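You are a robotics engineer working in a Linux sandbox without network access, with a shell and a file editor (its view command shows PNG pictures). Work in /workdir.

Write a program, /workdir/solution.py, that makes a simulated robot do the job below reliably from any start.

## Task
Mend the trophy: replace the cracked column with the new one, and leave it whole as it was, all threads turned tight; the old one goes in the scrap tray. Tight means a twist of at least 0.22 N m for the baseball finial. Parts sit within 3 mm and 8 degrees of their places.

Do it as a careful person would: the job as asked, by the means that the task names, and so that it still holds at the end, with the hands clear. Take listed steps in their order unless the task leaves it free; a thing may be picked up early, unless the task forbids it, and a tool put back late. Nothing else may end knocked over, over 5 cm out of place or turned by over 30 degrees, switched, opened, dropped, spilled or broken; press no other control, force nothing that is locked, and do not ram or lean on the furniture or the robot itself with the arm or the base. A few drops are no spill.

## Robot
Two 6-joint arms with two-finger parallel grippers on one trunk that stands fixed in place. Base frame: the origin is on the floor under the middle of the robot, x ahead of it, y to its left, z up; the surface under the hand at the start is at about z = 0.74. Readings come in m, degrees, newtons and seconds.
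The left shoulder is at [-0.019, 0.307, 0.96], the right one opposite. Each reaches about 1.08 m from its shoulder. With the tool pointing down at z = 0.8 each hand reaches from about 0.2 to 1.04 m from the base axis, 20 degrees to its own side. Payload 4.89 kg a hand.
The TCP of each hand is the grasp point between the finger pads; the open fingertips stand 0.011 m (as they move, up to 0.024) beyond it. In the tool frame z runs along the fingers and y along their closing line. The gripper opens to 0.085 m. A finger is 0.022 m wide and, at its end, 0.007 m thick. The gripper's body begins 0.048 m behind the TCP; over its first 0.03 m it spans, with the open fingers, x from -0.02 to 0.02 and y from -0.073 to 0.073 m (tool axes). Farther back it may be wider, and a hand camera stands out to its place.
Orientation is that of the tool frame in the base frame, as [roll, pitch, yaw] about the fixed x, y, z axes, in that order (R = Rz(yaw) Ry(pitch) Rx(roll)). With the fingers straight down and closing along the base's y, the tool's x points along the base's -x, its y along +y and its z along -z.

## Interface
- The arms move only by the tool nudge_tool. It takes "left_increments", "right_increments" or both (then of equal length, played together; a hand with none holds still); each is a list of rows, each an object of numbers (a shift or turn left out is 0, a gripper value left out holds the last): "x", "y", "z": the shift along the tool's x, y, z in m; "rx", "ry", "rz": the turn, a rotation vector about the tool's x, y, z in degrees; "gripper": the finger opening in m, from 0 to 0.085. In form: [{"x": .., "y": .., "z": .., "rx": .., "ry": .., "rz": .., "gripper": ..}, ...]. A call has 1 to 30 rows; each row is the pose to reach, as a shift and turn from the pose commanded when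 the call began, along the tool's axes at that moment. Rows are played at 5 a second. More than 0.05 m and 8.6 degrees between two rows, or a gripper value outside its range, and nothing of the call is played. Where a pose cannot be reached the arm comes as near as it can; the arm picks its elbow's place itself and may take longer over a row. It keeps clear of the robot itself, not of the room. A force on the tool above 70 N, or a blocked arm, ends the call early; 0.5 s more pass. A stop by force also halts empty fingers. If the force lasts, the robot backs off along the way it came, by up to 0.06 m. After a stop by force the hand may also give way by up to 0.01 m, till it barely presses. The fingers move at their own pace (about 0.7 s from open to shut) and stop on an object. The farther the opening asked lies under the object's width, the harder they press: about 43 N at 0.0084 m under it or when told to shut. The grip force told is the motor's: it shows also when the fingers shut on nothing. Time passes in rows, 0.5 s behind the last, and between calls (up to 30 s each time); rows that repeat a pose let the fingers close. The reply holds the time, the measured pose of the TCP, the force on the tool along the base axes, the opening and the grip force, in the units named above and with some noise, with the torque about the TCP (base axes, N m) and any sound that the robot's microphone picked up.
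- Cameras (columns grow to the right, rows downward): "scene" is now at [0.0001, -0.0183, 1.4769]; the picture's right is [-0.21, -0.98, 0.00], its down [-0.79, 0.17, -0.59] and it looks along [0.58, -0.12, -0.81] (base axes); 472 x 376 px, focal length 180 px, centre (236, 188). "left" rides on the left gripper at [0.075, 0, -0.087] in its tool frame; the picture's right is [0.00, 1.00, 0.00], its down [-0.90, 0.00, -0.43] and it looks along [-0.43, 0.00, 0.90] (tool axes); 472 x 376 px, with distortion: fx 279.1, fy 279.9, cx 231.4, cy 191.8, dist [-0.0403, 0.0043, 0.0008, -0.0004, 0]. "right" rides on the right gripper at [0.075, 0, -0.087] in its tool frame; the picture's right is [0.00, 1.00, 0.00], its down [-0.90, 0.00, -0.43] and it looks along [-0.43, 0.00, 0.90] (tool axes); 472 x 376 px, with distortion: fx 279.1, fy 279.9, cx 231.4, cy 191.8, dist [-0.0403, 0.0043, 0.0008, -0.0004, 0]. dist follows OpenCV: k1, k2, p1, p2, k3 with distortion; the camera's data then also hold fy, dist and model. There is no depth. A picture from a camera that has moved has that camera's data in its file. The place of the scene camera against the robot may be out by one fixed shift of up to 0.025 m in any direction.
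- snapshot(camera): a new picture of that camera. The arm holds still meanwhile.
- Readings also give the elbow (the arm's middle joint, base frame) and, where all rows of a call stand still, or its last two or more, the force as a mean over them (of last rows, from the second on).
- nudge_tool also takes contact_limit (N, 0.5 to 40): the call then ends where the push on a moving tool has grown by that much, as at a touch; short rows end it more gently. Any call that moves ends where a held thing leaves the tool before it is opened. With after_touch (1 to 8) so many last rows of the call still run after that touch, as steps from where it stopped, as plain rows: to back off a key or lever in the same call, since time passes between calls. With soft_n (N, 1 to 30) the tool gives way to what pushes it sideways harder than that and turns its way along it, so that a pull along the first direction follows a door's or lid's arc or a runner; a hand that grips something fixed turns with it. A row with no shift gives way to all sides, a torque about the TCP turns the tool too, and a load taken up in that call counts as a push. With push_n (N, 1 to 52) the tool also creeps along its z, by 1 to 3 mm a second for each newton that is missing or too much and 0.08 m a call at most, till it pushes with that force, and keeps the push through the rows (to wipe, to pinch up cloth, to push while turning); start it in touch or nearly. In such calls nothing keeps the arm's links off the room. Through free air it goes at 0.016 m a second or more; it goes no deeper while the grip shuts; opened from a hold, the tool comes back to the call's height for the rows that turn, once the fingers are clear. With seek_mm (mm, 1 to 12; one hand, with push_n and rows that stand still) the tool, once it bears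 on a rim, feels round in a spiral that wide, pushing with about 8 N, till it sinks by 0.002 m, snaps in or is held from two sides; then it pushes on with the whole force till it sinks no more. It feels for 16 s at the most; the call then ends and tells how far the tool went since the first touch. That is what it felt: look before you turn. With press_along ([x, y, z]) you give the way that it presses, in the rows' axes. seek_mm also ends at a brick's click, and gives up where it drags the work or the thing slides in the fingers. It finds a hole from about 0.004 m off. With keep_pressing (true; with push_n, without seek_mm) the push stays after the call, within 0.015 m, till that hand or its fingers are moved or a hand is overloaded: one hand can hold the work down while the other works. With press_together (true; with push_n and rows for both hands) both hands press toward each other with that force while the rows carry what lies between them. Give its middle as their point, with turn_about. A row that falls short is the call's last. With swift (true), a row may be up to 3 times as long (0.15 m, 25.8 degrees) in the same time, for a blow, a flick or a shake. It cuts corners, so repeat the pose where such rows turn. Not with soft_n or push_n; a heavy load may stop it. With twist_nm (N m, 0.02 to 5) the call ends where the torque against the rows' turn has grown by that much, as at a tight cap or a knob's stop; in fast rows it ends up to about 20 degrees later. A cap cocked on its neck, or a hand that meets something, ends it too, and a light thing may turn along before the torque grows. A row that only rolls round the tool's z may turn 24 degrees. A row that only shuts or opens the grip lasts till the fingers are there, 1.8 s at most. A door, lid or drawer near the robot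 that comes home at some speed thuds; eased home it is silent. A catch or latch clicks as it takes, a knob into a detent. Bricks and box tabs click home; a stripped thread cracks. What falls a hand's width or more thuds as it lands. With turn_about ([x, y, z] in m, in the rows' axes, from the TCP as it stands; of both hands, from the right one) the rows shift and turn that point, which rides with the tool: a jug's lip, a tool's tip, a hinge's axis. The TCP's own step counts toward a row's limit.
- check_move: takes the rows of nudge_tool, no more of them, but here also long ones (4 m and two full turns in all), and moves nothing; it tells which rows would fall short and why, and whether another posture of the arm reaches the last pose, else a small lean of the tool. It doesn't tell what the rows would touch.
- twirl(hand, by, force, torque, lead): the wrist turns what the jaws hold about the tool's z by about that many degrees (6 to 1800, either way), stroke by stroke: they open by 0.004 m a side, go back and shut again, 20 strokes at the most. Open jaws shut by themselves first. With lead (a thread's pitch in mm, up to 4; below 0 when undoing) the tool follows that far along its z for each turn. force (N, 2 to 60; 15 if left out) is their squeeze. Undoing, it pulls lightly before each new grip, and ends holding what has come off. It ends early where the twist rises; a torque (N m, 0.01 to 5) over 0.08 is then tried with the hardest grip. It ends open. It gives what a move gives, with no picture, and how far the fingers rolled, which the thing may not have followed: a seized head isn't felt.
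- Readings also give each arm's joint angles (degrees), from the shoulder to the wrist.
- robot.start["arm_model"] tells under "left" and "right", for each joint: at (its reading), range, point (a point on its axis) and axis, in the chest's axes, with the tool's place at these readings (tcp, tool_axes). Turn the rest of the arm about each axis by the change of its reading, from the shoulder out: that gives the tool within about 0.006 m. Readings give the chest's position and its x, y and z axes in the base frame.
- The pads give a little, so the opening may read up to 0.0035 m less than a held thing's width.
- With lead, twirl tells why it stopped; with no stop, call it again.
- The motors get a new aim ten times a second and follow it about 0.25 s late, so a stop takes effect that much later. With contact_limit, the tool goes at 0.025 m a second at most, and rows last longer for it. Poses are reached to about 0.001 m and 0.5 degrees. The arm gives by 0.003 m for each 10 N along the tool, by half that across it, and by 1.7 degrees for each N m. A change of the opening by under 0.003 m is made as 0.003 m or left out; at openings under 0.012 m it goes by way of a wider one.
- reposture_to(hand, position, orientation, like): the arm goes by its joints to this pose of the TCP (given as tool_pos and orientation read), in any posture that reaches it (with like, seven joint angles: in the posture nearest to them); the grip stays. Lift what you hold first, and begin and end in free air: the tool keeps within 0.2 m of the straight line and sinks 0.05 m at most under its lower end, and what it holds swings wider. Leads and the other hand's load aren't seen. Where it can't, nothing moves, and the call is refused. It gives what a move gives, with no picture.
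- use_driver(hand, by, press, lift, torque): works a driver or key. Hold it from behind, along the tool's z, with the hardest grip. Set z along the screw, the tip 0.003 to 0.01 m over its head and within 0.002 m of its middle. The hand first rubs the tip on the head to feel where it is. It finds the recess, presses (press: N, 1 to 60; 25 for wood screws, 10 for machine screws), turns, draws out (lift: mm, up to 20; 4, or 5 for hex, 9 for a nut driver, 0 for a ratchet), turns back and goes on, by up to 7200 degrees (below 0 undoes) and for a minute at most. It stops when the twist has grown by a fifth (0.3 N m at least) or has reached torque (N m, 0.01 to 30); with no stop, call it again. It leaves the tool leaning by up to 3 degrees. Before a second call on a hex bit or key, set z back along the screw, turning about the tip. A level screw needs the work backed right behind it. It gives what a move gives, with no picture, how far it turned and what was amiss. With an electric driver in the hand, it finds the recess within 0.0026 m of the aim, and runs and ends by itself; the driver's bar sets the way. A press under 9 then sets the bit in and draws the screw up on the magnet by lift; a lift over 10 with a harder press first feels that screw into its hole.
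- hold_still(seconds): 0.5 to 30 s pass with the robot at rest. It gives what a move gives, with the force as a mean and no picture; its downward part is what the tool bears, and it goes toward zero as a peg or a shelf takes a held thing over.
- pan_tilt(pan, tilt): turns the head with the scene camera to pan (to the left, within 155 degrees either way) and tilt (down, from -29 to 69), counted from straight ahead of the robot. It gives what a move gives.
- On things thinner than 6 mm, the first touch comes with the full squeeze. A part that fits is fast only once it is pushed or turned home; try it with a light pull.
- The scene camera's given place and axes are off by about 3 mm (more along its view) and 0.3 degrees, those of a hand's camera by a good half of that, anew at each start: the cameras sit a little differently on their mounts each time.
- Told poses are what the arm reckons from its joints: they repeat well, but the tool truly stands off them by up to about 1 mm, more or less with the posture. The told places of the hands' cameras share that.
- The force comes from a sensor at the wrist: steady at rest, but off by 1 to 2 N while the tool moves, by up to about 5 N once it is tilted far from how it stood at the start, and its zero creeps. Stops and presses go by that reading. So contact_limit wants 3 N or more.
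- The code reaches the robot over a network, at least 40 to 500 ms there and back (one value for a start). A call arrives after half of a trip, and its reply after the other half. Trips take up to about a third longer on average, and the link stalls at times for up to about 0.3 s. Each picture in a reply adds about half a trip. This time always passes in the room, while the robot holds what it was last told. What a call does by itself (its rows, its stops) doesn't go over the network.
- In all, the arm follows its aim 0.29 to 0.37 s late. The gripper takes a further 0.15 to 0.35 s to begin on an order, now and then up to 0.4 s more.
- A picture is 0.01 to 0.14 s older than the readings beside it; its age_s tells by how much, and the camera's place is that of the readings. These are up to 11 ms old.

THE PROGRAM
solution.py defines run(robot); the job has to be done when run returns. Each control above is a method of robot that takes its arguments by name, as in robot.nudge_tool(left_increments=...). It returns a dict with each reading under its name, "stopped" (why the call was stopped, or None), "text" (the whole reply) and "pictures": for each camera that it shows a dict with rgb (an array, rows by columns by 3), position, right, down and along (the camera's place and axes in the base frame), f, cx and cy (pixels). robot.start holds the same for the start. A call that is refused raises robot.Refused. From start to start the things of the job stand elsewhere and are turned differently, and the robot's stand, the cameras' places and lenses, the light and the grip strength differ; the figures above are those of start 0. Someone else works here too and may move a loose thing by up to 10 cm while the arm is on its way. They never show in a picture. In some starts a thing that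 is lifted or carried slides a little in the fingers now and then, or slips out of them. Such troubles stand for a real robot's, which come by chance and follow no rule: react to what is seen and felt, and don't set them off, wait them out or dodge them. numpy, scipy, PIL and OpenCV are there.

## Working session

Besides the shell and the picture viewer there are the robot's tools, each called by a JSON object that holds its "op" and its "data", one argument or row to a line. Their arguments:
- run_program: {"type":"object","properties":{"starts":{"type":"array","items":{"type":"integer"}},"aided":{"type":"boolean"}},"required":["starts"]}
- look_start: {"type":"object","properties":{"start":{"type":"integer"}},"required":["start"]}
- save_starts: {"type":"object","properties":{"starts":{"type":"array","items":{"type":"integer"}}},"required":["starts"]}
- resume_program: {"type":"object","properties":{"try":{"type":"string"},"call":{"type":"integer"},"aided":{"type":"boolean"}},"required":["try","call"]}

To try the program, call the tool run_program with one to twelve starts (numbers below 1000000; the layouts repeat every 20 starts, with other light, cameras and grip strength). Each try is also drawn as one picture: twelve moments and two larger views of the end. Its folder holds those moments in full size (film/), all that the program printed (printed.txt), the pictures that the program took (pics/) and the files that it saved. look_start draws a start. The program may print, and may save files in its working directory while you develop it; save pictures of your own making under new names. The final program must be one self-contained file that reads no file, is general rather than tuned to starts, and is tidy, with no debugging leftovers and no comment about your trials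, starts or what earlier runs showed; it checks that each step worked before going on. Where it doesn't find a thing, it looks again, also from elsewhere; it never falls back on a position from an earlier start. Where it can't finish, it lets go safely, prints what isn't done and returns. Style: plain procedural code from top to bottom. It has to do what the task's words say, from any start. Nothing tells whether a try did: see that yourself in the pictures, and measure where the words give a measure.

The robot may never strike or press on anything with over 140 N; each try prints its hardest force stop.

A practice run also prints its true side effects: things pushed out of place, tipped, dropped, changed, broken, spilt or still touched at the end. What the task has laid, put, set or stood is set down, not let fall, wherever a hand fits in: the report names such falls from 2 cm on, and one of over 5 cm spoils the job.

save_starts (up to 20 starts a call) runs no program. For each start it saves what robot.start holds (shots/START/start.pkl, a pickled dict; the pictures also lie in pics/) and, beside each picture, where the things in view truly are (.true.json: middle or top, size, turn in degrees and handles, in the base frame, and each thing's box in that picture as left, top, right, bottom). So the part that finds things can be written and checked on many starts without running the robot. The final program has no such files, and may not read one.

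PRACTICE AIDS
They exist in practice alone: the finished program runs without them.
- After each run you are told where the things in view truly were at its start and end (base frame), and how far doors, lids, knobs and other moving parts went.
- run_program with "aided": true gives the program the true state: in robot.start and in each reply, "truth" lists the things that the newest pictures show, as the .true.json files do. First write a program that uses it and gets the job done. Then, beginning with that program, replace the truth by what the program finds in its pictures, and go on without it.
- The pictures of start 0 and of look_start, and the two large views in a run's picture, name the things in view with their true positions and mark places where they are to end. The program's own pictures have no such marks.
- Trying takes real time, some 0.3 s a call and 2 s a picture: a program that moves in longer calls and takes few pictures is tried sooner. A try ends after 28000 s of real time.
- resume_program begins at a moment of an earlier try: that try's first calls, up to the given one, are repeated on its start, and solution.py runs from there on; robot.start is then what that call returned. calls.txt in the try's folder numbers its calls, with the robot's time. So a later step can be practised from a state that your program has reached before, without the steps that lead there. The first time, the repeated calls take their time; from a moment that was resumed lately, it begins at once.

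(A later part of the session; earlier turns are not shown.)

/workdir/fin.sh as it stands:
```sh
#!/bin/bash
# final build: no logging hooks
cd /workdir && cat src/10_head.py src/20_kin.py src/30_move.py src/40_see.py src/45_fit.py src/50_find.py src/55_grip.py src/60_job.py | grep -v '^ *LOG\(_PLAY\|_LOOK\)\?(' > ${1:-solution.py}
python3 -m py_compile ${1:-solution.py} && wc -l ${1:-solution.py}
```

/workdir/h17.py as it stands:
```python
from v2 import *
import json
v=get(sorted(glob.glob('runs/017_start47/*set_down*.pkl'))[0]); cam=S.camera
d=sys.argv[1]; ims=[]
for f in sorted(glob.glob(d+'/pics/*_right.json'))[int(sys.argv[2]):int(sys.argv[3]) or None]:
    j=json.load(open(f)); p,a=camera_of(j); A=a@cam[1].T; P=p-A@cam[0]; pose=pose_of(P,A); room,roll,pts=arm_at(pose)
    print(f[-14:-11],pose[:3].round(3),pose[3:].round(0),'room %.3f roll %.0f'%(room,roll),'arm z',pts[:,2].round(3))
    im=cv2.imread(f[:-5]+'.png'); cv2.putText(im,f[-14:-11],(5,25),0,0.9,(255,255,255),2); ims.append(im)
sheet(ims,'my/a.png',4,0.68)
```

View /workdir/my/a.png

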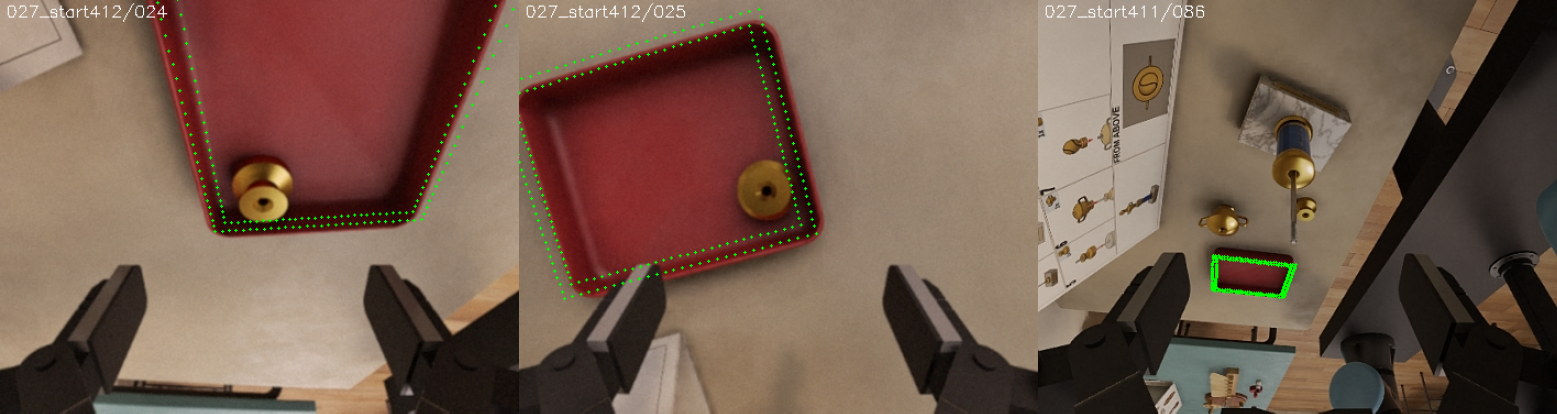

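```bash
cd /workdir; ./fin.sh; python3 lint.py solution.py; awk 'length>120' solution.py | wc -l; grep -n "LOG\|pickle\|open(\|truth" solution.py; cp solution.py old/sol_028.py; diff old/sol_025.py solution.py | head -220
```

```text
1758 solution.py
unused top ['run']
lathe shadows {'seat'}
S attrs never read set()
0
237a238,242
> def beside(points, place, size):
>     """How far points lie outside the outline of such a box."""
>     return np.maximum(*box_gaps(points, place, size)[:2])
> 
> 
240c245
<     return -np.maximum(*box_gaps(points, S.table, TOP)[:2])
---
>     return -beside(points, S.table, TOP)
261c266
<     if S.table is not None:
---
>     if S.table is not None and "walls" not in ignore:
269,270c274,276
<         along, across, above = box_gaps(points, S.tray, TRAY)
<         gaps.append(solid_distance(np.abs(np.maximum(along, across) + 0.004) - 0.004, above))
---
>         outside = beside(points, S.tray, TRAY)
>         gaps += [solid_distance(np.abs(outside + 0.002) - 0.002, z - TABLE - TRAY[2]),
>                  z - TABLE - TRAY_FLOOR * (outside < 0) + ("table" in ignore)]
547a554
>         "deep blue": ramp(-warm, 0.95, 1.15),
909,910c916,918
<             if thing.name == FINIAL and alike(seen, thing, 0.003, 4.5):  # a ball shows little of its depth and tilt
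<                 (seen,), _ = fit([view], [thing], [], [0.003, 0.003, 0, 0, 0, 0])
---
>             if thing.name == FINIAL and alike(seen, thing, 0.0045, 6.5):  # a ball shows little of its depth and tilt
>                 (unmoved,), share = fit([view], [thing], [], [0.003, 0.003, 0, 0, 0, 0])
>                 seen = unmoved if share > 0.55 else seen
944,946c952,956
<     grid = table_grid(step)
<     pixels = project(view, grid)
<     colour = sample(view.maps[shape.colour], pixels) * (inland(grid) > 0.015)
---
>     rest = min(shape.height, shape.width) / 2
>     grid = table_grid(step) + rest * UP
>     pixels, behind = project(view, grid), along_sight(view, grid, TABLE)
>     behind[..., 0] = np.minimum(behind[..., 0], S.table[0])  # past the far edge there is the wall, and no floor
>     colour = sample(view.maps[shape.colour], pixels) * (inland(behind) > 0.015)
948,951c958,962
<     for height in np.arange(TABLE, min(TABLE + 0.28, view.position[2]), 0.012):
<         left = colour > 0.4
<         colour[left] *= distance(along_sight(view, grid[left], height), ("table", name)) > 0.006
<     angles = step ** 2 * (view.position[2] - TABLE) / np.linalg.norm(grid - view.position, axis=-1) ** 3
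---
>     over_base = (beside(along_sight(view, grid, TABLE + BASE[2]), S.trophy, BASE) < 0.002) & (name != DISC)
>     for height, also in product(np.arange(TABLE, min(TABLE + 0.28, view.position[2]), 0.012), ((), ("base",))):
>         left = (colour > 0.4) & (over_base == bool(also))
>         colour[left] *= distance(along_sight(view, grid[left], height), ("table", "walls", "tray", name, *also)) > 0.006
>     angles = step ** 2 * (view.position[2] - TABLE - rest) / np.linalg.norm(grid - view.position, axis=-1) ** 3
957c968,969
<             place = along_sight(view, place, TABLE + min(shape.height, shape.width) / 2)
---
>             raised = along_sight(view, place, place[2] + BASE[2])
>             place = raised if beside(raised, S.trophy, BASE) < 0 else place
965,970c977,981
< def blueness(views, thing):
<     """The share of a part's surface that is deep blue, as the new column is and the faded one is not."""
<     points = [circle(radius, height, 24) for radius, height in zip(thing.shape.radii[::9], thing.shape.heights[::9])]
<     points = thing.foot + np.vstack(points) @ thing.axes.T
<     blue = [sample(view.maps["blue"], project(view, points))[shown(view, points, [thing])] for view in views]
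<     return (np.concatenate([*blue, [0]]) > 0.99).mean()
---
> def deep_blue(views, thing, others):
>     """Whether a column is deep blue, as the new one is and the faded one is not."""
>     points = thing.foot + np.vstack([circle(0.012, height, 12) for height in thing.shape.heights[::9]]) @ thing.axes.T
>     deep = [sample(view.maps["deep blue"], project(view, points))[shown(view, points, others)] for view in views]
>     return np.concatenate([*deep, [0]]).mean() > 0.2
977,978c988,991
<     near_base = max(box_gaps(spots[0], S.trophy, BASE)[:2]) < 0.015
<     for floor, tip in product((0, BASE[2])[:1 + near_base], range(0, 91 if shape.two_faced else 181, 15)):
---
>     floors = [TRAY_FLOOR * (beside(spots[-1], S.tray, TRAY) < 0)]
>     floors += [BASE[2]] * any(beside(spot, S.trophy, BASE) < 0.02 for spot in spots)
>     for floor, tip in product(floors, range(0, 91 if shape.two_faced else 181, 15)):
>         tries = []
983c996,998
<             guesses.append(slide(views, [thing], others, 0.02))
---
>             tries.append(slide(views, [thing], others, 0.02))
>         tries.sort(key=lambda guess: -guess[1])
>         guesses += [(bodies, score + 0.3 * (rank == 0)) for rank, (bodies, score) in enumerate(tries)]
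986,987c1001,1005
<     fits = [fit(views, fit(views, bodies, others, leeway)[0], others, leeway) for bodies, _ in guesses[:16]]
<     bodies, share = max(fits, key=lambda result: result[1] + 0.3 * likeness(views, result[0], others))
---
>     def misplaced(thing):
>         return underside(thing) < TABLE - 0.006 or distance(middle(thing), ("table", "walls", "tray", name)) < 0
>     fits = [fit(views, fit(views, bodies, others, leeway)[0], others, leeway) for bodies, _ in guesses[:24]]
>     bodies, share = max(fits, key=lambda result: result[1] + 0.3 * likeness(views, result[0], others)
>                         - misplaced(result[0][0]))
991,994c1009
<     pale = name == DISC
<     if share < 0.57 or likeness(views, [thing], others) < 0.95 - 0.3 * pale or underside(thing) < TABLE - 0.006:
<         return None
<     if distance(middle(thing), ("table", "tray", name)) < 0:  # that is a piece of something else
---
>     if share < 0.57 or likeness(views, [thing], others) < (0.65 if name == DISC else 0.95) or misplaced(thing):
996c1011
<     if name == OLD and blueness(views, thing) > 0.2 or name == NEW and blueness(views, thing) < 0.03:
---
>     if name in (OLD, NEW) and deep_blue(views, thing, others) != (name == NEW):
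1000,1001c1015,1016
<     if tilt(thing) < 6 and abs(thing.foot[2] - TABLE) < 0.003:
<         thing = body(name, [*middle(thing)[:2], TABLE])
---
>     if tilt(thing) < 6 and abs(thing.foot[2] - TABLE - floors[0]) < 0.003:
>         thing = body(name, [*middle(thing)[:2], TABLE + floors[0]])
1025c1040,1041
<     headings, askew = bearing(thing.axes[:, 0]) + turns[askew < 35], askew[askew < 35]
---
>     turns, askew = turns[askew < 35], askew[askew < 35]
>     headings = bearing(thing.axes[:, 0]) + turns
1030c1046,1047
<     return poses, 12 * askew
---
>     from_behind = (thing.name == URN and URN not in S.stack) * (np.abs(wrap(turns)) > 90)
>     return poses, 12 * askew + 150 * from_behind
1055c1072
<     """Which grips keep the hand above the table, and the fingers off the urn's handles."""
---
>     """Which grips let the fingers shut without meeting the table, another thing or the urn's handles."""
1057,1058c1074,1076
<     spheres = np.vstack([hand_spheres(width), hand_spheres(opening)])
<     fine = (position[:, 2:] + axes[:, 2] @ spheres[:, :3].T - spheres[:, 3]).min(1) > TABLE - 0.0005
---
>     spheres = np.vstack([hand_spheres(between) for between in np.linspace(width, opening, 3)])
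>     points = position[:, None] + np.einsum("pij,kj->pki", axes, spheres[:, :3])
>     fine = (distance(points, [thing.name]) - spheres[:, 3]).min(1) > -0.0005
1248c1266
<     on_base = [seat("cup") + side * 0.045 * flat(S.trophy[2]) + 0.045 * UP for side in (-1, 1)]
---
>     ledges = [seat("cup") + side * 0.045 * flat(S.trophy[2]) + 0.045 * UP for side in (-1, 1)]
1250c1268
<         for patch in patches(view, name, S.spot)[:3] + on_base * (number == 1 and S.mishaps > 0):
---
>         for patch in patches(view, name, S.spot)[:3] + ledges * (number == 1 and S.mishaps > 0):
1317a1336,1337
>     if beside(middle(S.loose[name]), S.tray, TRAY) < 0.05:
>         locate_tray()
1366a1387,1389
>     if name == URN and flat(poses[best, 3]) @ thing.axes[:, 0] < 0:  # the side that suits the hand counts as the front
>         S.trophy[2] += 180
>         thing.axes = thing.axes @ turned(180)
1513c1536
<     for _ in range(13):
---
>     for stroke in range(13):
1515c1538,1539
<         S.unscrewed = min(S.unscrewed + PITCH * 330 / 360, THREAD)
---
>         angle = 330 if stroke or S.unscrewed < THREAD - 0.002 else 5  # on the rod's very tip it may just lift off
>         S.unscrewed = min(S.unscrewed + PITCH * angle / 360, THREAD)
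1518c1542
<             roll_by(-330, push_n=15)
---
>             roll_by(-angle, push_n=15)
1521c1545
<         roll_by(-330, -PITCH * 330 / 360)
---
>         roll_by(-angle, -PITCH * angle / 360)
1577c1601
<     return bool(thing) and max(box_gaps(middle(thing), S.tray, TRAY)[:2]) < -0.015 and underside(thing) < TABLE + 0.012
---
>     return bool(thing) and beside(middle(thing), S.tray, TRAY) < -0.015 and underside(thing) < TABLE + 0.012
```

{"op": "run_program", "data": {
  "starts": [500,501,502,503,504,505,506,507,508,509,510,511]
}}

```text
start 500: the program ran to its end; ended at 1295 s after 546 calls; force stops 0; side effects: bt scrap was pushed out of place; picture: runs/028_start500/film.png
truly, at the start (base frame, m): trophy base middle [0.502, -0.18, 0.849], turned -67.0 degrees; new column middle [0.511, -0.433, 0.775], turned 19.0 degrees; column ring middle [0.502, -0.18, 0.853], turned -67.0 degrees; marble disc middle [0.502, -0.18, 0.866], turned -67.0 degrees; cup riser middle [0.502, -0.18, 0.886], turned -67.0 degrees; trophy urn middle [0.502, -0.18, 0.923], turned -67.0 degrees; baseball finial middle [0.502, -0.18, 0.971], turned -67.0 degrees; cracked column middle [0.502, -0.18, 0.812], turned -67.0 degrees; scrap top [0.46, 0.19, 0.744], turned -90.0 degrees; trophy leaflet middle [0.766, -0.281, 0.873], turned -86.0 degrees
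truly, at the end (base frame, m): trophy base middle [0.548, -0.045, 0.849], turned -106.0 degrees; new column middle [0.548, -0.045, 0.812], turned 0.0 degrees; column ring middle [0.548, -0.045, 0.853], turned -96.0 degrees; marble disc middle [0.548, -0.045, 0.866], turned -27.0 degrees; cup riser middle [0.548, -0.045, 0.886], turned -64.0 degrees; trophy urn middle [0.548, -0.045, 0.923], turned -107.0 degrees; baseball finial middle [0.548, -0.045, 0.971], turned 174.0 degrees; cracked column middle [0.536, 0.226, 0.779], turned -151.0 degrees; scrap top [0.533, 0.224, 0.744], turned -80.0 degrees; trophy leaflet middle [0.774, -0.283, 0.873], turned -88.0 degrees
Mishap: the marble disc slipped out of the fingers.
Mishap: the column ring slipped out of the fingers.
Mishap: something is in the way of the cracked column.
Mishap: something is in the way of the cracked column.
Mishap: something is in the way of the cracked column.
Mishap: something is in the way of the cracked column.
Mishap: something is in the way of the cracked column.
Mishap: something is in the way of the cracked column.
Mishap: the cracked column does not stand where it was set down.
Mishap: the trophy was not found.
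Mishap: the cracked column was not found.
Mishap: the fingers cannot get at the cup riser.
Mishap: the finial is not where it was.
The trophy is mended, and the cracked column is in the scrap tray.

start 501: the program ran to its end; ended at 738 s after 378 calls; force stops 0; side effects: none; picture: runs/028_start501/film.png
truly, at the start (base frame, m): trophy base middle [0.313, -0.1, 0.849], turned -121.0 degrees; new column middle [0.529, -0.001, 0.775], turned -43.0 degrees; column ring middle [0.313, -0.1, 0.853], turned -121.0 degrees; marble disc middle [0.313, -0.1, 0.866], turned -121.0 degrees; cup riser middle [0.313, -0.1, 0.886], turned -121.0 degrees; trophy urn middle [0.313, -0.1, 0.923], turned -121.0 degrees; baseball finial middle [0.313, -0.1, 0.971], turned -121.0 degrees; cracked column middle [0.313, -0.1, 0.812], turned -121.0 degrees; scrap top [0.41, 0.24, 0.744], turned -90.0 degrees
truly, at the end (base frame, m): trophy base middle [0.313, -0.1, 0.849], turned -122.0 degrees; new column middle [0.314, -0.1, 0.812], turned -24.0 degrees; marble disc middle [0.314, -0.1, 0.866], turned -146.0 degrees; cup riser middle [0.314, -0.1, 0.886], turned -113.0 degrees; trophy urn middle [0.314, -0.1, 0.923], turned -123.0 degrees; baseball finial middle [0.313, -0.1, 0.971], turned 40.0 degrees; cracked column middle [0.413, 0.242, 0.779], turned 11.0 degrees; scrap top [0.41, 0.24, 0.744], turned -90.0 degrees
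Mishap: the marble disc is not where it was.
The trophy is mended, and the cracked column is in the scrap tray.

start 502: the program ran to its end; ended at 693 s after 375 calls; force stops 0; side effects: none; picture: runs/028_start502/film.png
truly, at the start (base frame, m): trophy base middle [0.504, -0.028, 0.849], turned -77.0 degrees; new column middle [0.396, -0.395, 0.775], turned 83.0 degrees; column ring middle [0.504, -0.028, 0.853], turned -77.0 degrees; marble disc middle [0.504, -0.028, 0.866], turned -77.0 degrees; cup riser middle [0.504, -0.028, 0.886], turned -77.0 degrees; trophy urn middle [0.504, -0.028, 0.923], turned -77.0 degrees; baseball finial middle [0.504, -0.028, 0.971], turned -77.0 degrees; cracked column middle [0.504, -0.028, 0.812], turned -77.0 degrees; scrap top [0.41, 0.24, 0.744], turned -90.0 degrees; trophy leaflet middle [0.723, -0.085, 0.873], turned -95.0 degrees
truly, at the end (base frame, m): trophy base middle [0.503, -0.028, 0.849], turned -77.0 degrees; new column middle [0.503, -0.028, 0.812], turned 157.0 degrees; column ring middle [0.504, -0.029, 0.853], turned -60.0 degrees; marble disc middle [0.503, -0.028, 0.866], turned -102.0 degrees; cup riser middle [0.503, -0.028, 0.886], turned -73.0 degrees; trophy urn middle [0.503, -0.028, 0.923], turned -78.0 degrees; baseball finial middle [0.503, -0.028, 0.971], turned 84.0 degrees; cracked column middle [0.412, 0.239, 0.779], turned -53.0 degrees; scrap top [0.41, 0.24, 0.744], turned -90.0 degrees; trophy leaflet middle [0.723, -0.085, 0.873], turned -95.0 degrees
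The trophy is mended, and the cracked column is in the scrap tray.

start 503: the program ran to its end; ended at 819 s after 358 calls; force stops 0; side effects: none; picture: runs/028_start503/film.png
truly, at the start (base frame, m): trophy base middle [0.453, -0.159, 0.849], turned -98.0 degrees; new column middle [0.353, -0.371, 0.775], turned -22.0 degrees; column ring middle [0.453, -0.159, 0.853], turned -98.0 degrees; marble disc middle [0.453, -0.159, 0.866], turned -98.0 degrees; cup riser middle [0.453, -0.159, 0.886], turned -98.0 degrees; trophy urn middle [0.453, -0.159, 0.923], turned -98.0 degrees; baseball finial middle [0.453, -0.159, 0.971], turned -98.0 degrees; cracked column middle [0.453, -0.159, 0.812], turned -98.0 degrees; scrap top [0.41, 0.24, 0.744], turned -90.0 degrees; trophy leaflet middle [0.656, -0.214, 0.873], turned -88.0 degrees
truly, at the end (base frame, m): trophy base middle [0.453, -0.158, 0.849], turned -99.0 degrees; new column middle [0.453, -0.159, 0.812], turned -62.0 degrees; column ring middle [0.452, -0.158, 0.853], turned -93.0 degrees; marble disc middle [0.453, -0.158, 0.866], turned -41.0 degrees; cup riser middle [0.452, -0.158, 0.886], turned -174.0 degrees; trophy urn middle [0.453, -0.158, 0.923], turned -99.0 degrees; baseball finial middle [0.453, -0.158, 0.971], turned 30.0 degrees; cracked column middle [0.412, 0.242, 0.779], turned -51.0 degrees; scrap top [0.41, 0.24, 0.744], turned -90.0 degrees; trophy leaflet middle [0.656, -0.214, 0.873], turned -88.0 degrees
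Mishap: the marble disc is not seen in its place.
The trophy is mended, and the cracked column is in the scrap tray.

start 504: the program ran to its end; ended at 1197 s after 592 calls; force stops 0; side effects: none; picture: runs/028_start504/film.png
truly, at the start (base frame, m): trophy base middle [0.407, -0.303, 0.849], turned -23.0 degrees; new column middle [0.572, -0.429, 0.775], turned 74.0 degrees; column ring middle [0.407, -0.303, 0.853], turned -23.0 degrees; marble disc middle [0.407, -0.303, 0.866], turned -23.0 degrees; cup riser middle [0.407, -0.303, 0.886], turned -23.0 degrees; trophy urn middle [0.407, -0.303, 0.923], turned -23.0 degrees; baseball finial middle [0.407, -0.303, 0.971], turned -23.0 degrees; cracked column middle [0.407, -0.303, 0.812], turned -23.0 degrees; scrap top [0.46, 0.19, 0.744], turned -90.0 degrees
truly, at the end (base frame, m): trophy base middle [0.408, -0.302, 0.849], turned -24.0 degrees; new column middle [0.408, -0.301, 0.812], turned 6.0 degrees; column ring middle [0.408, -0.302, 0.853], turned 14.0 degrees; marble disc middle [0.408, -0.302, 0.866], turned -9.0 degrees; cup riser middle [0.408, -0.302, 0.886], turned -25.0 degrees; trophy urn middle [0.408, -0.301, 0.923], turned -25.0 degrees; baseball finial middle [0.408, -0.302, 0.971], turned -76.0 degrees; cracked column middle [0.463, 0.191, 0.779], turned 90.0 degrees; scrap top [0.46, 0.19, 0.744], turned -90.0 degrees
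Mishap: the urn's handles do not lie along the base.
Mishap: the finial slipped out of the fingers.
The trophy is mended, and the cracked column is in the scrap tray.

start 505: the program ran to its end; ended at 809 s after 426 calls; force stops 0; side effects: none; picture: runs/028_start505/film.png
truly, at the start (base frame, m): trophy base middle [0.604, -0.21, 0.849], turned -114.0 degrees; new column middle [0.448, -0.094, 0.775], turned 41.0 degrees; column ring middle [0.604, -0.21, 0.853], turned -114.0 degrees; marble disc middle [0.604, -0.21, 0.866], turned -114.0 degrees; cup riser middle [0.604, -0.21, 0.886], turned -114.0 degrees; trophy urn middle [0.604, -0.21, 0.923], turned -114.0 degrees; baseball finial middle [0.604, -0.21, 0.971], turned -114.0 degrees; cracked column middle [0.604, -0.21, 0.812], turned -114.0 degrees; scrap top [0.46, 0.24, 0.744], turned -90.0 degrees; scrap tray middle [0.46, 0.24, 0.755], turned -90.0 degrees
truly, at the end (base frame, m): trophy base middle [0.604, -0.209, 0.849], turned -114.0 degrees; new column middle [0.605, -0.21, 0.812], turned -9.0 degrees; column ring middle [0.605, -0.209, 0.853], turned -111.0 degrees; marble disc middle [0.605, -0.21, 0.866], turned -116.0 degrees; cup riser middle [0.605, -0.21, 0.886], turned -144.0 degrees; trophy urn middle [0.605, -0.209, 0.923], turned -114.0 degrees; baseball finial middle [0.604, -0.209, 0.971], turned 156.0 degrees; cracked column middle [0.464, 0.241, 0.779], turned -32.0 degrees; scrap top [0.46, 0.24, 0.744], turned -90.0 degrees; trophy leaflet middle [0.809, -0.028, 0.873], turned -88.0 degrees
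Mishap: the finial slipped out of the fingers.
Mishap: the column ring slipped out of the fingers.
Mishap: the finial is not where it was.
The trophy is mended, and the cracked column is in the scrap tray.

start 506: the program ran to its end; ended at 861 s after 436 calls; force stops 0; side effects: none; picture: runs/028_start506/film.png
truly, at the start (base frame, m): trophy base middle [0.449, -0.081, 0.849], turned -135.0 degrees; new column middle [0.43, -0.262, 0.775], turned -63.0 degrees; marble disc middle [0.449, -0.081, 0.866], turned -135.0 degrees; cup riser middle [0.449, -0.081, 0.886], turned -135.0 degrees; trophy urn middle [0.449, -0.081, 0.923], turned -135.0 degrees; baseball finial middle [0.449, -0.081, 0.971], turned -135.0 degrees; cracked column middle [0.449, -0.081, 0.812], turned -135.0 degrees; scrap top [0.46, 0.29, 0.744], turned -90.0 degrees
truly, at the end (base frame, m): trophy base middle [0.448, -0.08, 0.849], turned -136.0 degrees; new column middle [0.447, -0.081, 0.812], turned -24.0 degrees; marble disc middle [0.448, -0.08, 0.866], turned -170.0 degrees; cup riser middle [0.447, -0.08, 0.886], turned -128.0 degrees; trophy urn middle [0.448, -0.08, 0.923], turned -137.0 degrees; baseball finial middle [0.448, -0.08, 0.971], turned 137.0 degrees; cracked column middle [0.461, 0.294, 0.779], turned -115.0 degrees; scrap top [0.459, 0.294, 0.744], turned -89.0 degrees; trophy leaflet middle [0.742, -0.003, 0.873], turned -83.0 degrees
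Mishap: the column ring slipped out of the fingers.
Mishap: the finial slipped out of the fingers.
Mishap: the finial slipped out of the fingers.
The trophy is mended, and the cracked column is in the scrap tray.

start 507: the program ran to its end; ended at 816 s after 394 calls; force stops 0; side effects: none; picture: runs/028_start507/film.png
truly, at the start (base frame, m): trophy base middle [0.348, -0.324, 0.849], turned -51.0 degrees; new column middle [0.475, -0.258, 0.775], turned 43.0 degrees; column ring middle [0.348, -0.324, 0.853], turned -51.0 degrees; marble disc middle [0.348, -0.324, 0.866], turned -51.0 degrees; cup riser middle [0.348, -0.324, 0.886], turned -52.0 degrees; trophy urn middle [0.347, -0.324, 0.923], turned -52.0 degrees; baseball finial middle [0.348, -0.324, 0.971], turned -51.0 degrees; cracked column middle [0.348, -0.324, 0.812], turned -51.0 degrees; scrap top [0.41, 0.09, 0.744], turned -90.0 degrees; scrap tray middle [0.41, 0.09, 0.755], turned -90.0 degrees
truly, at the end (base frame, m): trophy base middle [0.347, -0.324, 0.849], turned -51.0 degrees; new column middle [0.348, -0.325, 0.812], turned 35.0 degrees; column ring middle [0.347, -0.324, 0.853], turned 57.0 degrees; marble disc middle [0.347, -0.324, 0.866], turned -3.0 degrees; cup riser middle [0.347, -0.325, 0.886], turned -78.0 degrees; trophy urn middle [0.347, -0.325, 0.923], turned -52.0 degrees; baseball finial middle [0.347, -0.324, 0.971], turned 167.0 degrees; cracked column middle [0.413, 0.089, 0.779], turned -59.0 degrees; scrap top [0.41, 0.09, 0.744], turned -90.0 degrees
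Mishap: the column ring slipped out of the fingers.
The trophy is mended, and the cracked column is in the scrap tray.

start 508: the program ran to its end; ended at 719 s after 354 calls; force stops 0; side effects: none; picture: runs/028_start508/film.png
truly, at the start (base frame, m): trophy base middle [0.536, -0.069, 0.849], turned -122.0 degrees; new column middle [0.368, -0.292, 0.775], turned 115.0 degrees; column ring middle [0.536, -0.069, 0.853], turned -122.0 degrees; marble disc middle [0.536, -0.069, 0.866], turned -122.0 degrees; cup riser middle [0.536, -0.069, 0.886], turned -122.0 degrees; trophy urn middle [0.536, -0.069, 0.923], turned -122.0 degrees; baseball finial middle [0.536, -0.069, 0.971], turned -122.0 degrees; cracked column middle [0.536, -0.069, 0.812], turned -122.0 degrees; scrap top [0.46, 0.19, 0.744], turned -90.0 degrees
truly, at the end (base frame, m): trophy base middle [0.535, -0.068, 0.849], turned -122.0 degrees; new column middle [0.535, -0.068, 0.812], turned 171.0 degrees; column ring middle [0.536, -0.067, 0.853], turned -149.0 degrees; marble disc middle [0.536, -0.067, 0.866], turned -93.0 degrees; cup riser middle [0.535, -0.067, 0.886], turned 166.0 degrees; trophy urn middle [0.535, -0.068, 0.923], turned -122.0 degrees; baseball finial middle [0.535, -0.068, 0.971], turned 41.0 degrees; cracked column middle [0.462, 0.19, 0.779], turned -79.0 degrees; scrap top [0.46, 0.19, 0.744], turned -90.0 degrees; trophy leaflet middle [0.813, -0.052, 0.873], turned -79.0 degrees
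The trophy is mended, and the cracked column is in the scrap tray.

start 509: the program ran to its end; ended at 696 s after 358 calls; force stops 0; side effects: none; picture: runs/028_start509/film.png
truly, at the start (base frame, m): trophy base middle [0.518, -0.105, 0.849], turned -113.0 degrees; new column middle [0.335, -0.24, 0.775], turned 63.0 degrees; column ring middle [0.518, -0.105, 0.853], turned -113.0 degrees; marble disc middle [0.518, -0.105, 0.866], turned -113.0 degrees; cup riser middle [0.518, -0.105, 0.886], turned -113.0 degrees; trophy urn middle [0.518, -0.105, 0.923], turned -113.0 degrees; baseball finial middle [0.518, -0.105, 0.971], turned -113.0 degrees; cracked column middle [0.518, -0.105, 0.812], turned -113.0 degrees; scrap top [0.46, 0.24, 0.744], turned -90.0 degrees; scrap tray middle [0.46, 0.24, 0.755], turned -90.0 degrees
truly, at the end (base frame, m): trophy base middle [0.518, -0.104, 0.849], turned -113.0 degrees; new column middle [0.518, -0.104, 0.812], turned 142.0 degrees; column ring middle [0.518, -0.104, 0.853], turned -89.0 degrees; marble disc middle [0.518, -0.104, 0.866], turned -104.0 degrees; cup riser middle [0.518, -0.104, 0.886], turned -109.0 degrees; trophy urn middle [0.518, -0.104, 0.923], turned -113.0 degrees; baseball finial middle [0.518, -0.104, 0.971], turned 20.0 degrees; cracked column middle [0.463, 0.241, 0.779], turned -81.0 degrees; scrap top [0.46, 0.24, 0.744], turned -90.0 degrees; trophy leaflet middle [0.706, -0.129, 0.873], turned -89.0 degrees
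The trophy is mended, and the cracked column is in the scrap tray.

start 510: the program ran to its end; ended at 809 s after 379 calls; force stops 0; side effects: none; picture: runs/028_start510/film.png
truly, at the start (base frame, m): trophy base middle [0.544, -0.128, 0.849], turned -113.0 degrees; new column middle [0.44, -0.251, 0.775], turned -77.0 degrees; column ring middle [0.544, -0.128, 0.853], turned -113.0 degrees; marble disc middle [0.544, -0.128, 0.866], turned -113.0 degrees; cup riser middle [0.544, -0.128, 0.886], turned -113.0 degrees; trophy urn middle [0.544, -0.128, 0.923], turned -113.0 degrees; baseball finial middle [0.544, -0.128, 0.971], turned -113.0 degrees; cracked column middle [0.544, -0.128, 0.812], turned -113.0 degrees; scrap top [0.51, 0.29, 0.744], turned -90.0 degrees
truly, at the end (base frame, m): trophy base middle [0.544, -0.129, 0.849], turned -113.0 degrees; new column middle [0.543, -0.128, 0.812], turned -47.0 degrees; column ring middle [0.544, -0.129, 0.853], turned -109.0 degrees; marble disc middle [0.543, -0.129, 0.866], turned -110.0 degrees; cup riser middle [0.543, -0.128, 0.886], turned -110.0 degrees; trophy urn middle [0.544, -0.129, 0.923], turned -111.0 degrees; baseball finial middle [0.544, -0.129, 0.971], turned 153.0 degrees; cracked column middle [0.512, 0.292, 0.779], turned -73.0 degrees; scrap top [0.51, 0.29, 0.744], turned -90.0 degrees; trophy leaflet middle [0.834, -0.004, 0.873], turned -89.0 degrees
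Mishap: the finial is not where it was.
The trophy is mended, and the cracked column is in the scrap tray.

start 511: the program ran to its end; ended at 806 s after 381 calls; force stops 0; side effects: none; picture: runs/028_start511/film.png
truly, at the start (base frame, m): trophy base middle [0.383, -0.188, 0.849], turned -15.0 degrees; new column middle [0.473, -0.419, 0.775], turned 163.0 degrees; column ring middle [0.383, -0.188, 0.853], turned -15.0 degrees; marble disc middle [0.383, -0.188, 0.866], turned -15.0 degrees; cup riser middle [0.383, -0.188, 0.886], turned -15.0 degrees; trophy urn middle [0.383, -0.188, 0.923], turned -15.0 degrees; baseball finial middle [0.383, -0.188, 0.971], turned -15.0 degrees; cracked column middle [0.383, -0.188, 0.812], turned -15.0 degrees; scrap top [0.41, 0.19, 0.744], turned -90.0 degrees
truly, at the end (base frame, m): trophy base middle [0.383, -0.188, 0.849], turned -15.0 degrees; new column middle [0.383, -0.188, 0.812], turned -168.0 degrees; marble disc middle [0.383, -0.188, 0.866], turned 12.0 degrees; cup riser middle [0.384, -0.188, 0.886], turned -21.0 degrees; trophy urn middle [0.383, -0.188, 0.923], turned -15.0 degrees; baseball finial middle [0.383, -0.188, 0.971], turned -171.0 degrees; cracked column middle [0.411, 0.192, 0.779], turned 120.0 degrees; scrap top [0.41, 0.19, 0.744], turned -90.0 degrees; trophy leaflet middle [0.654, -0.145, 0.873], turned -101.0 degrees
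Mishap: the column ring is not where it was.
The trophy is mended, and the cracked column is in the scrap tray.
```

```bash
cd /workdir; ls runs/028_start500 runs/028_start500/film | head -30; ls runs/028_start500/pics/*.png | wc -l; head -3 runs/028_start500/calls.txt | cut -c1-300; wc -l runs/028_start500/calls.txt; cat runs/028_start500/printed.txt
```

```text
runs/028_start500:
calls.txt
film
film.png
pics
printed.txt
solution.py

runs/028_start500/film:
00_0s.png
01_54s.png
02_91s.png
03_137s.png
04_195s.png
05_278s.png
06_412s.png
07_580s.png
08_808s.png
09_946s.png
10_1110s.png
11_1295s.png
156
1 2.8 s nudge_tool
2 5.5 s nudge_tool
3 5.6 s snapshot
546 runs/028_start500/calls.txt
Mishap: the marble disc slipped out of the fingers.
Mishap: the column ring slipped out of the fingers.
Mishap: something is in the way of the cracked column.
Mishap: something is in the way of the cracked column.
Mishap: something is in the way of the cracked column.
Mishap: something is in the way of the cracked column.
Mishap: something is in the way of the cracked column.
Mishap: something is in the way of the cracked column.
Mishap: the cracked column does not stand where it was set down.
Mishap: the trophy was not found.
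Mishap: the cracked column was not found.
Mishap: the fingers cannot get at the cup riser.
Mishap: the finial is not where it was.
The trophy is mended, and the cracked column is in the scrap tray.
```

View /workdir/runs/028_start500/film.png

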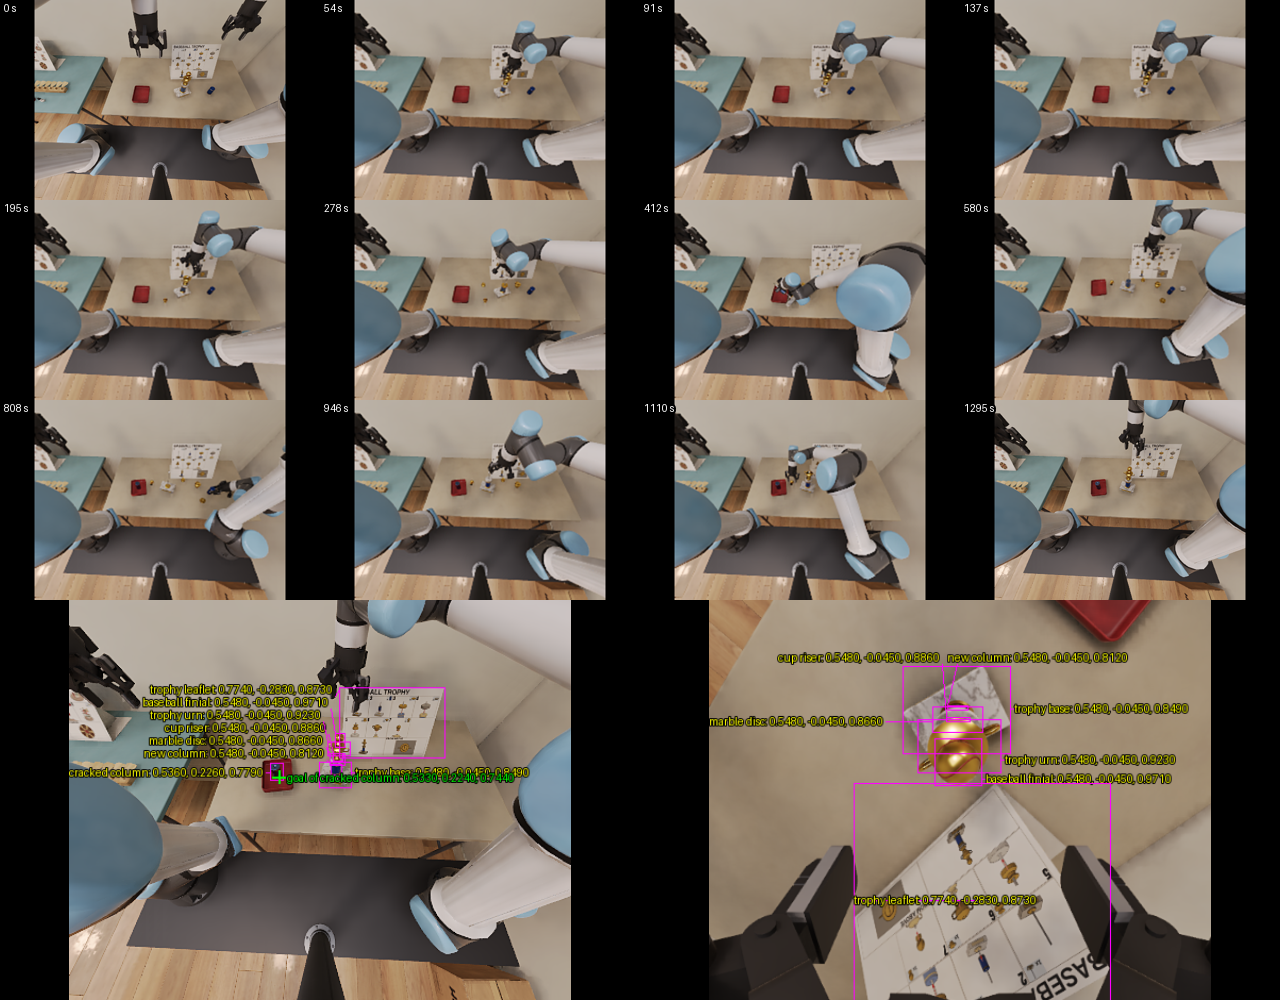

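```bash
cd /workdir; ls runs/028_start500/pics | sed -n 1,8p; awk '/snapshot/{n++; printf "%d:c%s@%s ", n, $1, $2}' runs/028_start500/calls.txt | cut -c1-1500; echo; python3 h17.py runs/028_start500 36 60
```

```text
000_left.json
000_left.png
000_right.json
000_right.png
000_scene.json
000_scene.png
004_right.json
004_right.png
1:c3@5.6 2:c5@9.8 3:c7@14.4 4:c9@19.1 5:c11@23.8 6:c13@27.6 7:c15@30.5 8:c17@34.3 9:c20@49.0 10:c84@173.5 11:c86@180.6 12:c91@188.3 13:c93@191.5 14:c95@195.1 15:c98@198.1 16:c102@207.7 17:c104@216.0 18:c109@223.6 19:c111@226.8 20:c114@230.1 21:c118@241.0 22:c121@251.5 23:c126@259.4 24:c128@263.0 25:c130@265.6 26:c135@278.1 27:c139@294.2 28:c141@297.9 29:c143@300.5 30:c145@304.4 31:c147@316.6 32:c150@320.1 33:c154@331.8 34:c159@347.6 35:c161@350.0 36:c163@352.5 37:c165@356.4 38:c167@367.5 39:c169@370.6 40:c171@373.7 41:c176@388.1 42:c178@398.3 43:c184@421.0 44:c188@431.1 45:c192@440.3 46:c198@467.7 47:c203@491.1 48:c208@501.1 49:c214@522.8 50:c216@528.6 51:c218@530.6 52:c220@534.5 53:c222@539.1 54:c224@543.8 55:c226@551.0 56:c228@552.9 57:c230@557.2 58:c232@561.8 59:c234@566.4 60:c236@571.7 61:c239@580.2 62:c241@584.8 63:c243@589.4 64:c245@596.6 65:c247@599.6 66:c249@603.7 67:c251@606.1 68:c253@610.7 69:c255@614.3 70:c257@617.5 71:c259@619.5 72:c261@624.5 73:c263@629.1 74:c265@633.7 75:c267@637.2 76:c269@641.0 77:c271@646.7 78:c273@652.6 79:c275@669.0 80:c277@673.7 81:c279@689.4 82:c281@694.1 83:c284@714.7 84:c286@717.0 85:c288@721.5 86:c290@726.9 87:c292@730.8 88:c294@741.8 89:c296@745.2 90:c298@747.1 91:c300@749.8 92:c302@752.4 93:c304@756.2 94:c306@759.4 95:c308@762.1 96:c311@766.2 97:c316@781.2 98:c318@789.2 99:c323@797.0 100:c325@803.2 101:c328@808.3 102:c332@813.2 103:c334@821.2 104:c336@824.2 105:c343@845.2 106:c345@849.3 107:c349@855.5 108:c353@860.4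 109:c356@870.5 110

196 [ 0.426 -0.356  0.856] [20. -0. -0.] room 0.032 roll -31 arm z [1.098 1.099 1.099 1.17 ]
198 [ 0.443 -0.387  0.85 ] [120.  20.   0.] room 0.146 roll -145 arm z [1.077 1.105 1.105 1.175]
201 [0.46  0.188 1.1  ] [60.  0.  0.] room 0.053 roll -14 arm z [1.342 1.342 1.342 1.337]
203 [ 0.492 -0.181  1.036] [14. 35.  0.] room 0.114 roll -1 arm z [1.235 1.178 1.178 1.227]
205 [ 0.492 -0.182  0.868] [14. 35.  0.] room 0.064 roll -1 arm z [1.067 1.01  1.01  1.1  ]
211 [ 0.492 -0.181  1.035] [14. 35.  0.] room 0.114 roll -1 arm z [1.234 1.177 1.177 1.227]
213 [0.455 0.182 0.863] [51. 37. -1.] room 0.079 roll -6 arm z [1.057 0.997 0.997 1.075]
220 [0.462 0.032 0.866] [19. 37.  1.] room 0.117 roll 18 arm z [1.059 1.001 1.001 1.086]
224 [0.479 0.044 0.863] [-70.  46.  -3.] room 0.067 roll 128 arm z [1.03  1.078 1.078 1.127]
229 [ 0.6   -0.12   0.865] [-89.  45.  -3.] room 0.146 roll 127 arm z [1.036 1.083 1.083 1.132]
236 [0.492 0.032 0.871] [150.  44.  -3.] room 0.186 roll -140 arm z [1.043 1.093 1.093 1.146]
242 [ 0.601 -0.133  0.867] [110.  44.  -1.] room 0.268 roll -117 arm z [1.042 1.072 1.072 1.137]
247 [ 0.485 -0.026  0.852] [161.  45.  -1.] room 0.181 roll -152 arm z [1.024 1.085 1.085 1.139]
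254 [ 0.538 -0.046  0.898] [161.  45.  -1.] room 0.131 roll -154 arm z [1.07  1.133 1.133 1.173]
256 [ 0.437 -0.202  1.028] [20. 20.  0.] room 0.080 roll -9 arm z [1.256 1.223 1.223 1.258]
258 [ 0.385 -0.22   1.079] [20. 20.  0.] room 0.036 roll -11 arm z [1.306 1.273 1.273 1.287]
260 [ 0.63  -0.203  1.03 ] [118.  -0.   0.] room 0.191 roll -110 arm z [1.272 1.272 1.272 1.296]
262 [ 0.631 -0.204  1.03 ] [-17.  -0.   0.] room 0.191 roll 25 arm z [1.272 1.272 1.272 1.296]
264 [ 0.63  -0.205  1.02 ] [-152.   -0.   -0.] room 0.198 roll 160 arm z [1.262 1.262 1.262 1.289]
267 [ 0.501 -0.179  1.099] [-0.  0.  0.] room 0.222 roll 13 arm z [1.341 1.341 1.341 1.352]
269 [ 0.444 -0.284  1.1  ] [ 0. -0. -0.] room 0.139 roll -0 arm z [1.342 1.342 1.342 1.35 ]
271 [ 0.633 -0.2    1.03 ] [118.  -0.   0.] room 0.188 roll -110 arm z [1.272 1.272 1.272 1.296]
273 [ 0.635 -0.201  1.03 ] [-17.  -0.  -0.] room 0.186 roll 25 arm z [1.272 1.272 1.272 1.296]
275 [ 0.634 -0.201  1.02 ] [-151.   -0.    0.] room 0.194 roll 160 arm z [1.262 1.262 1.262 1.288]
```

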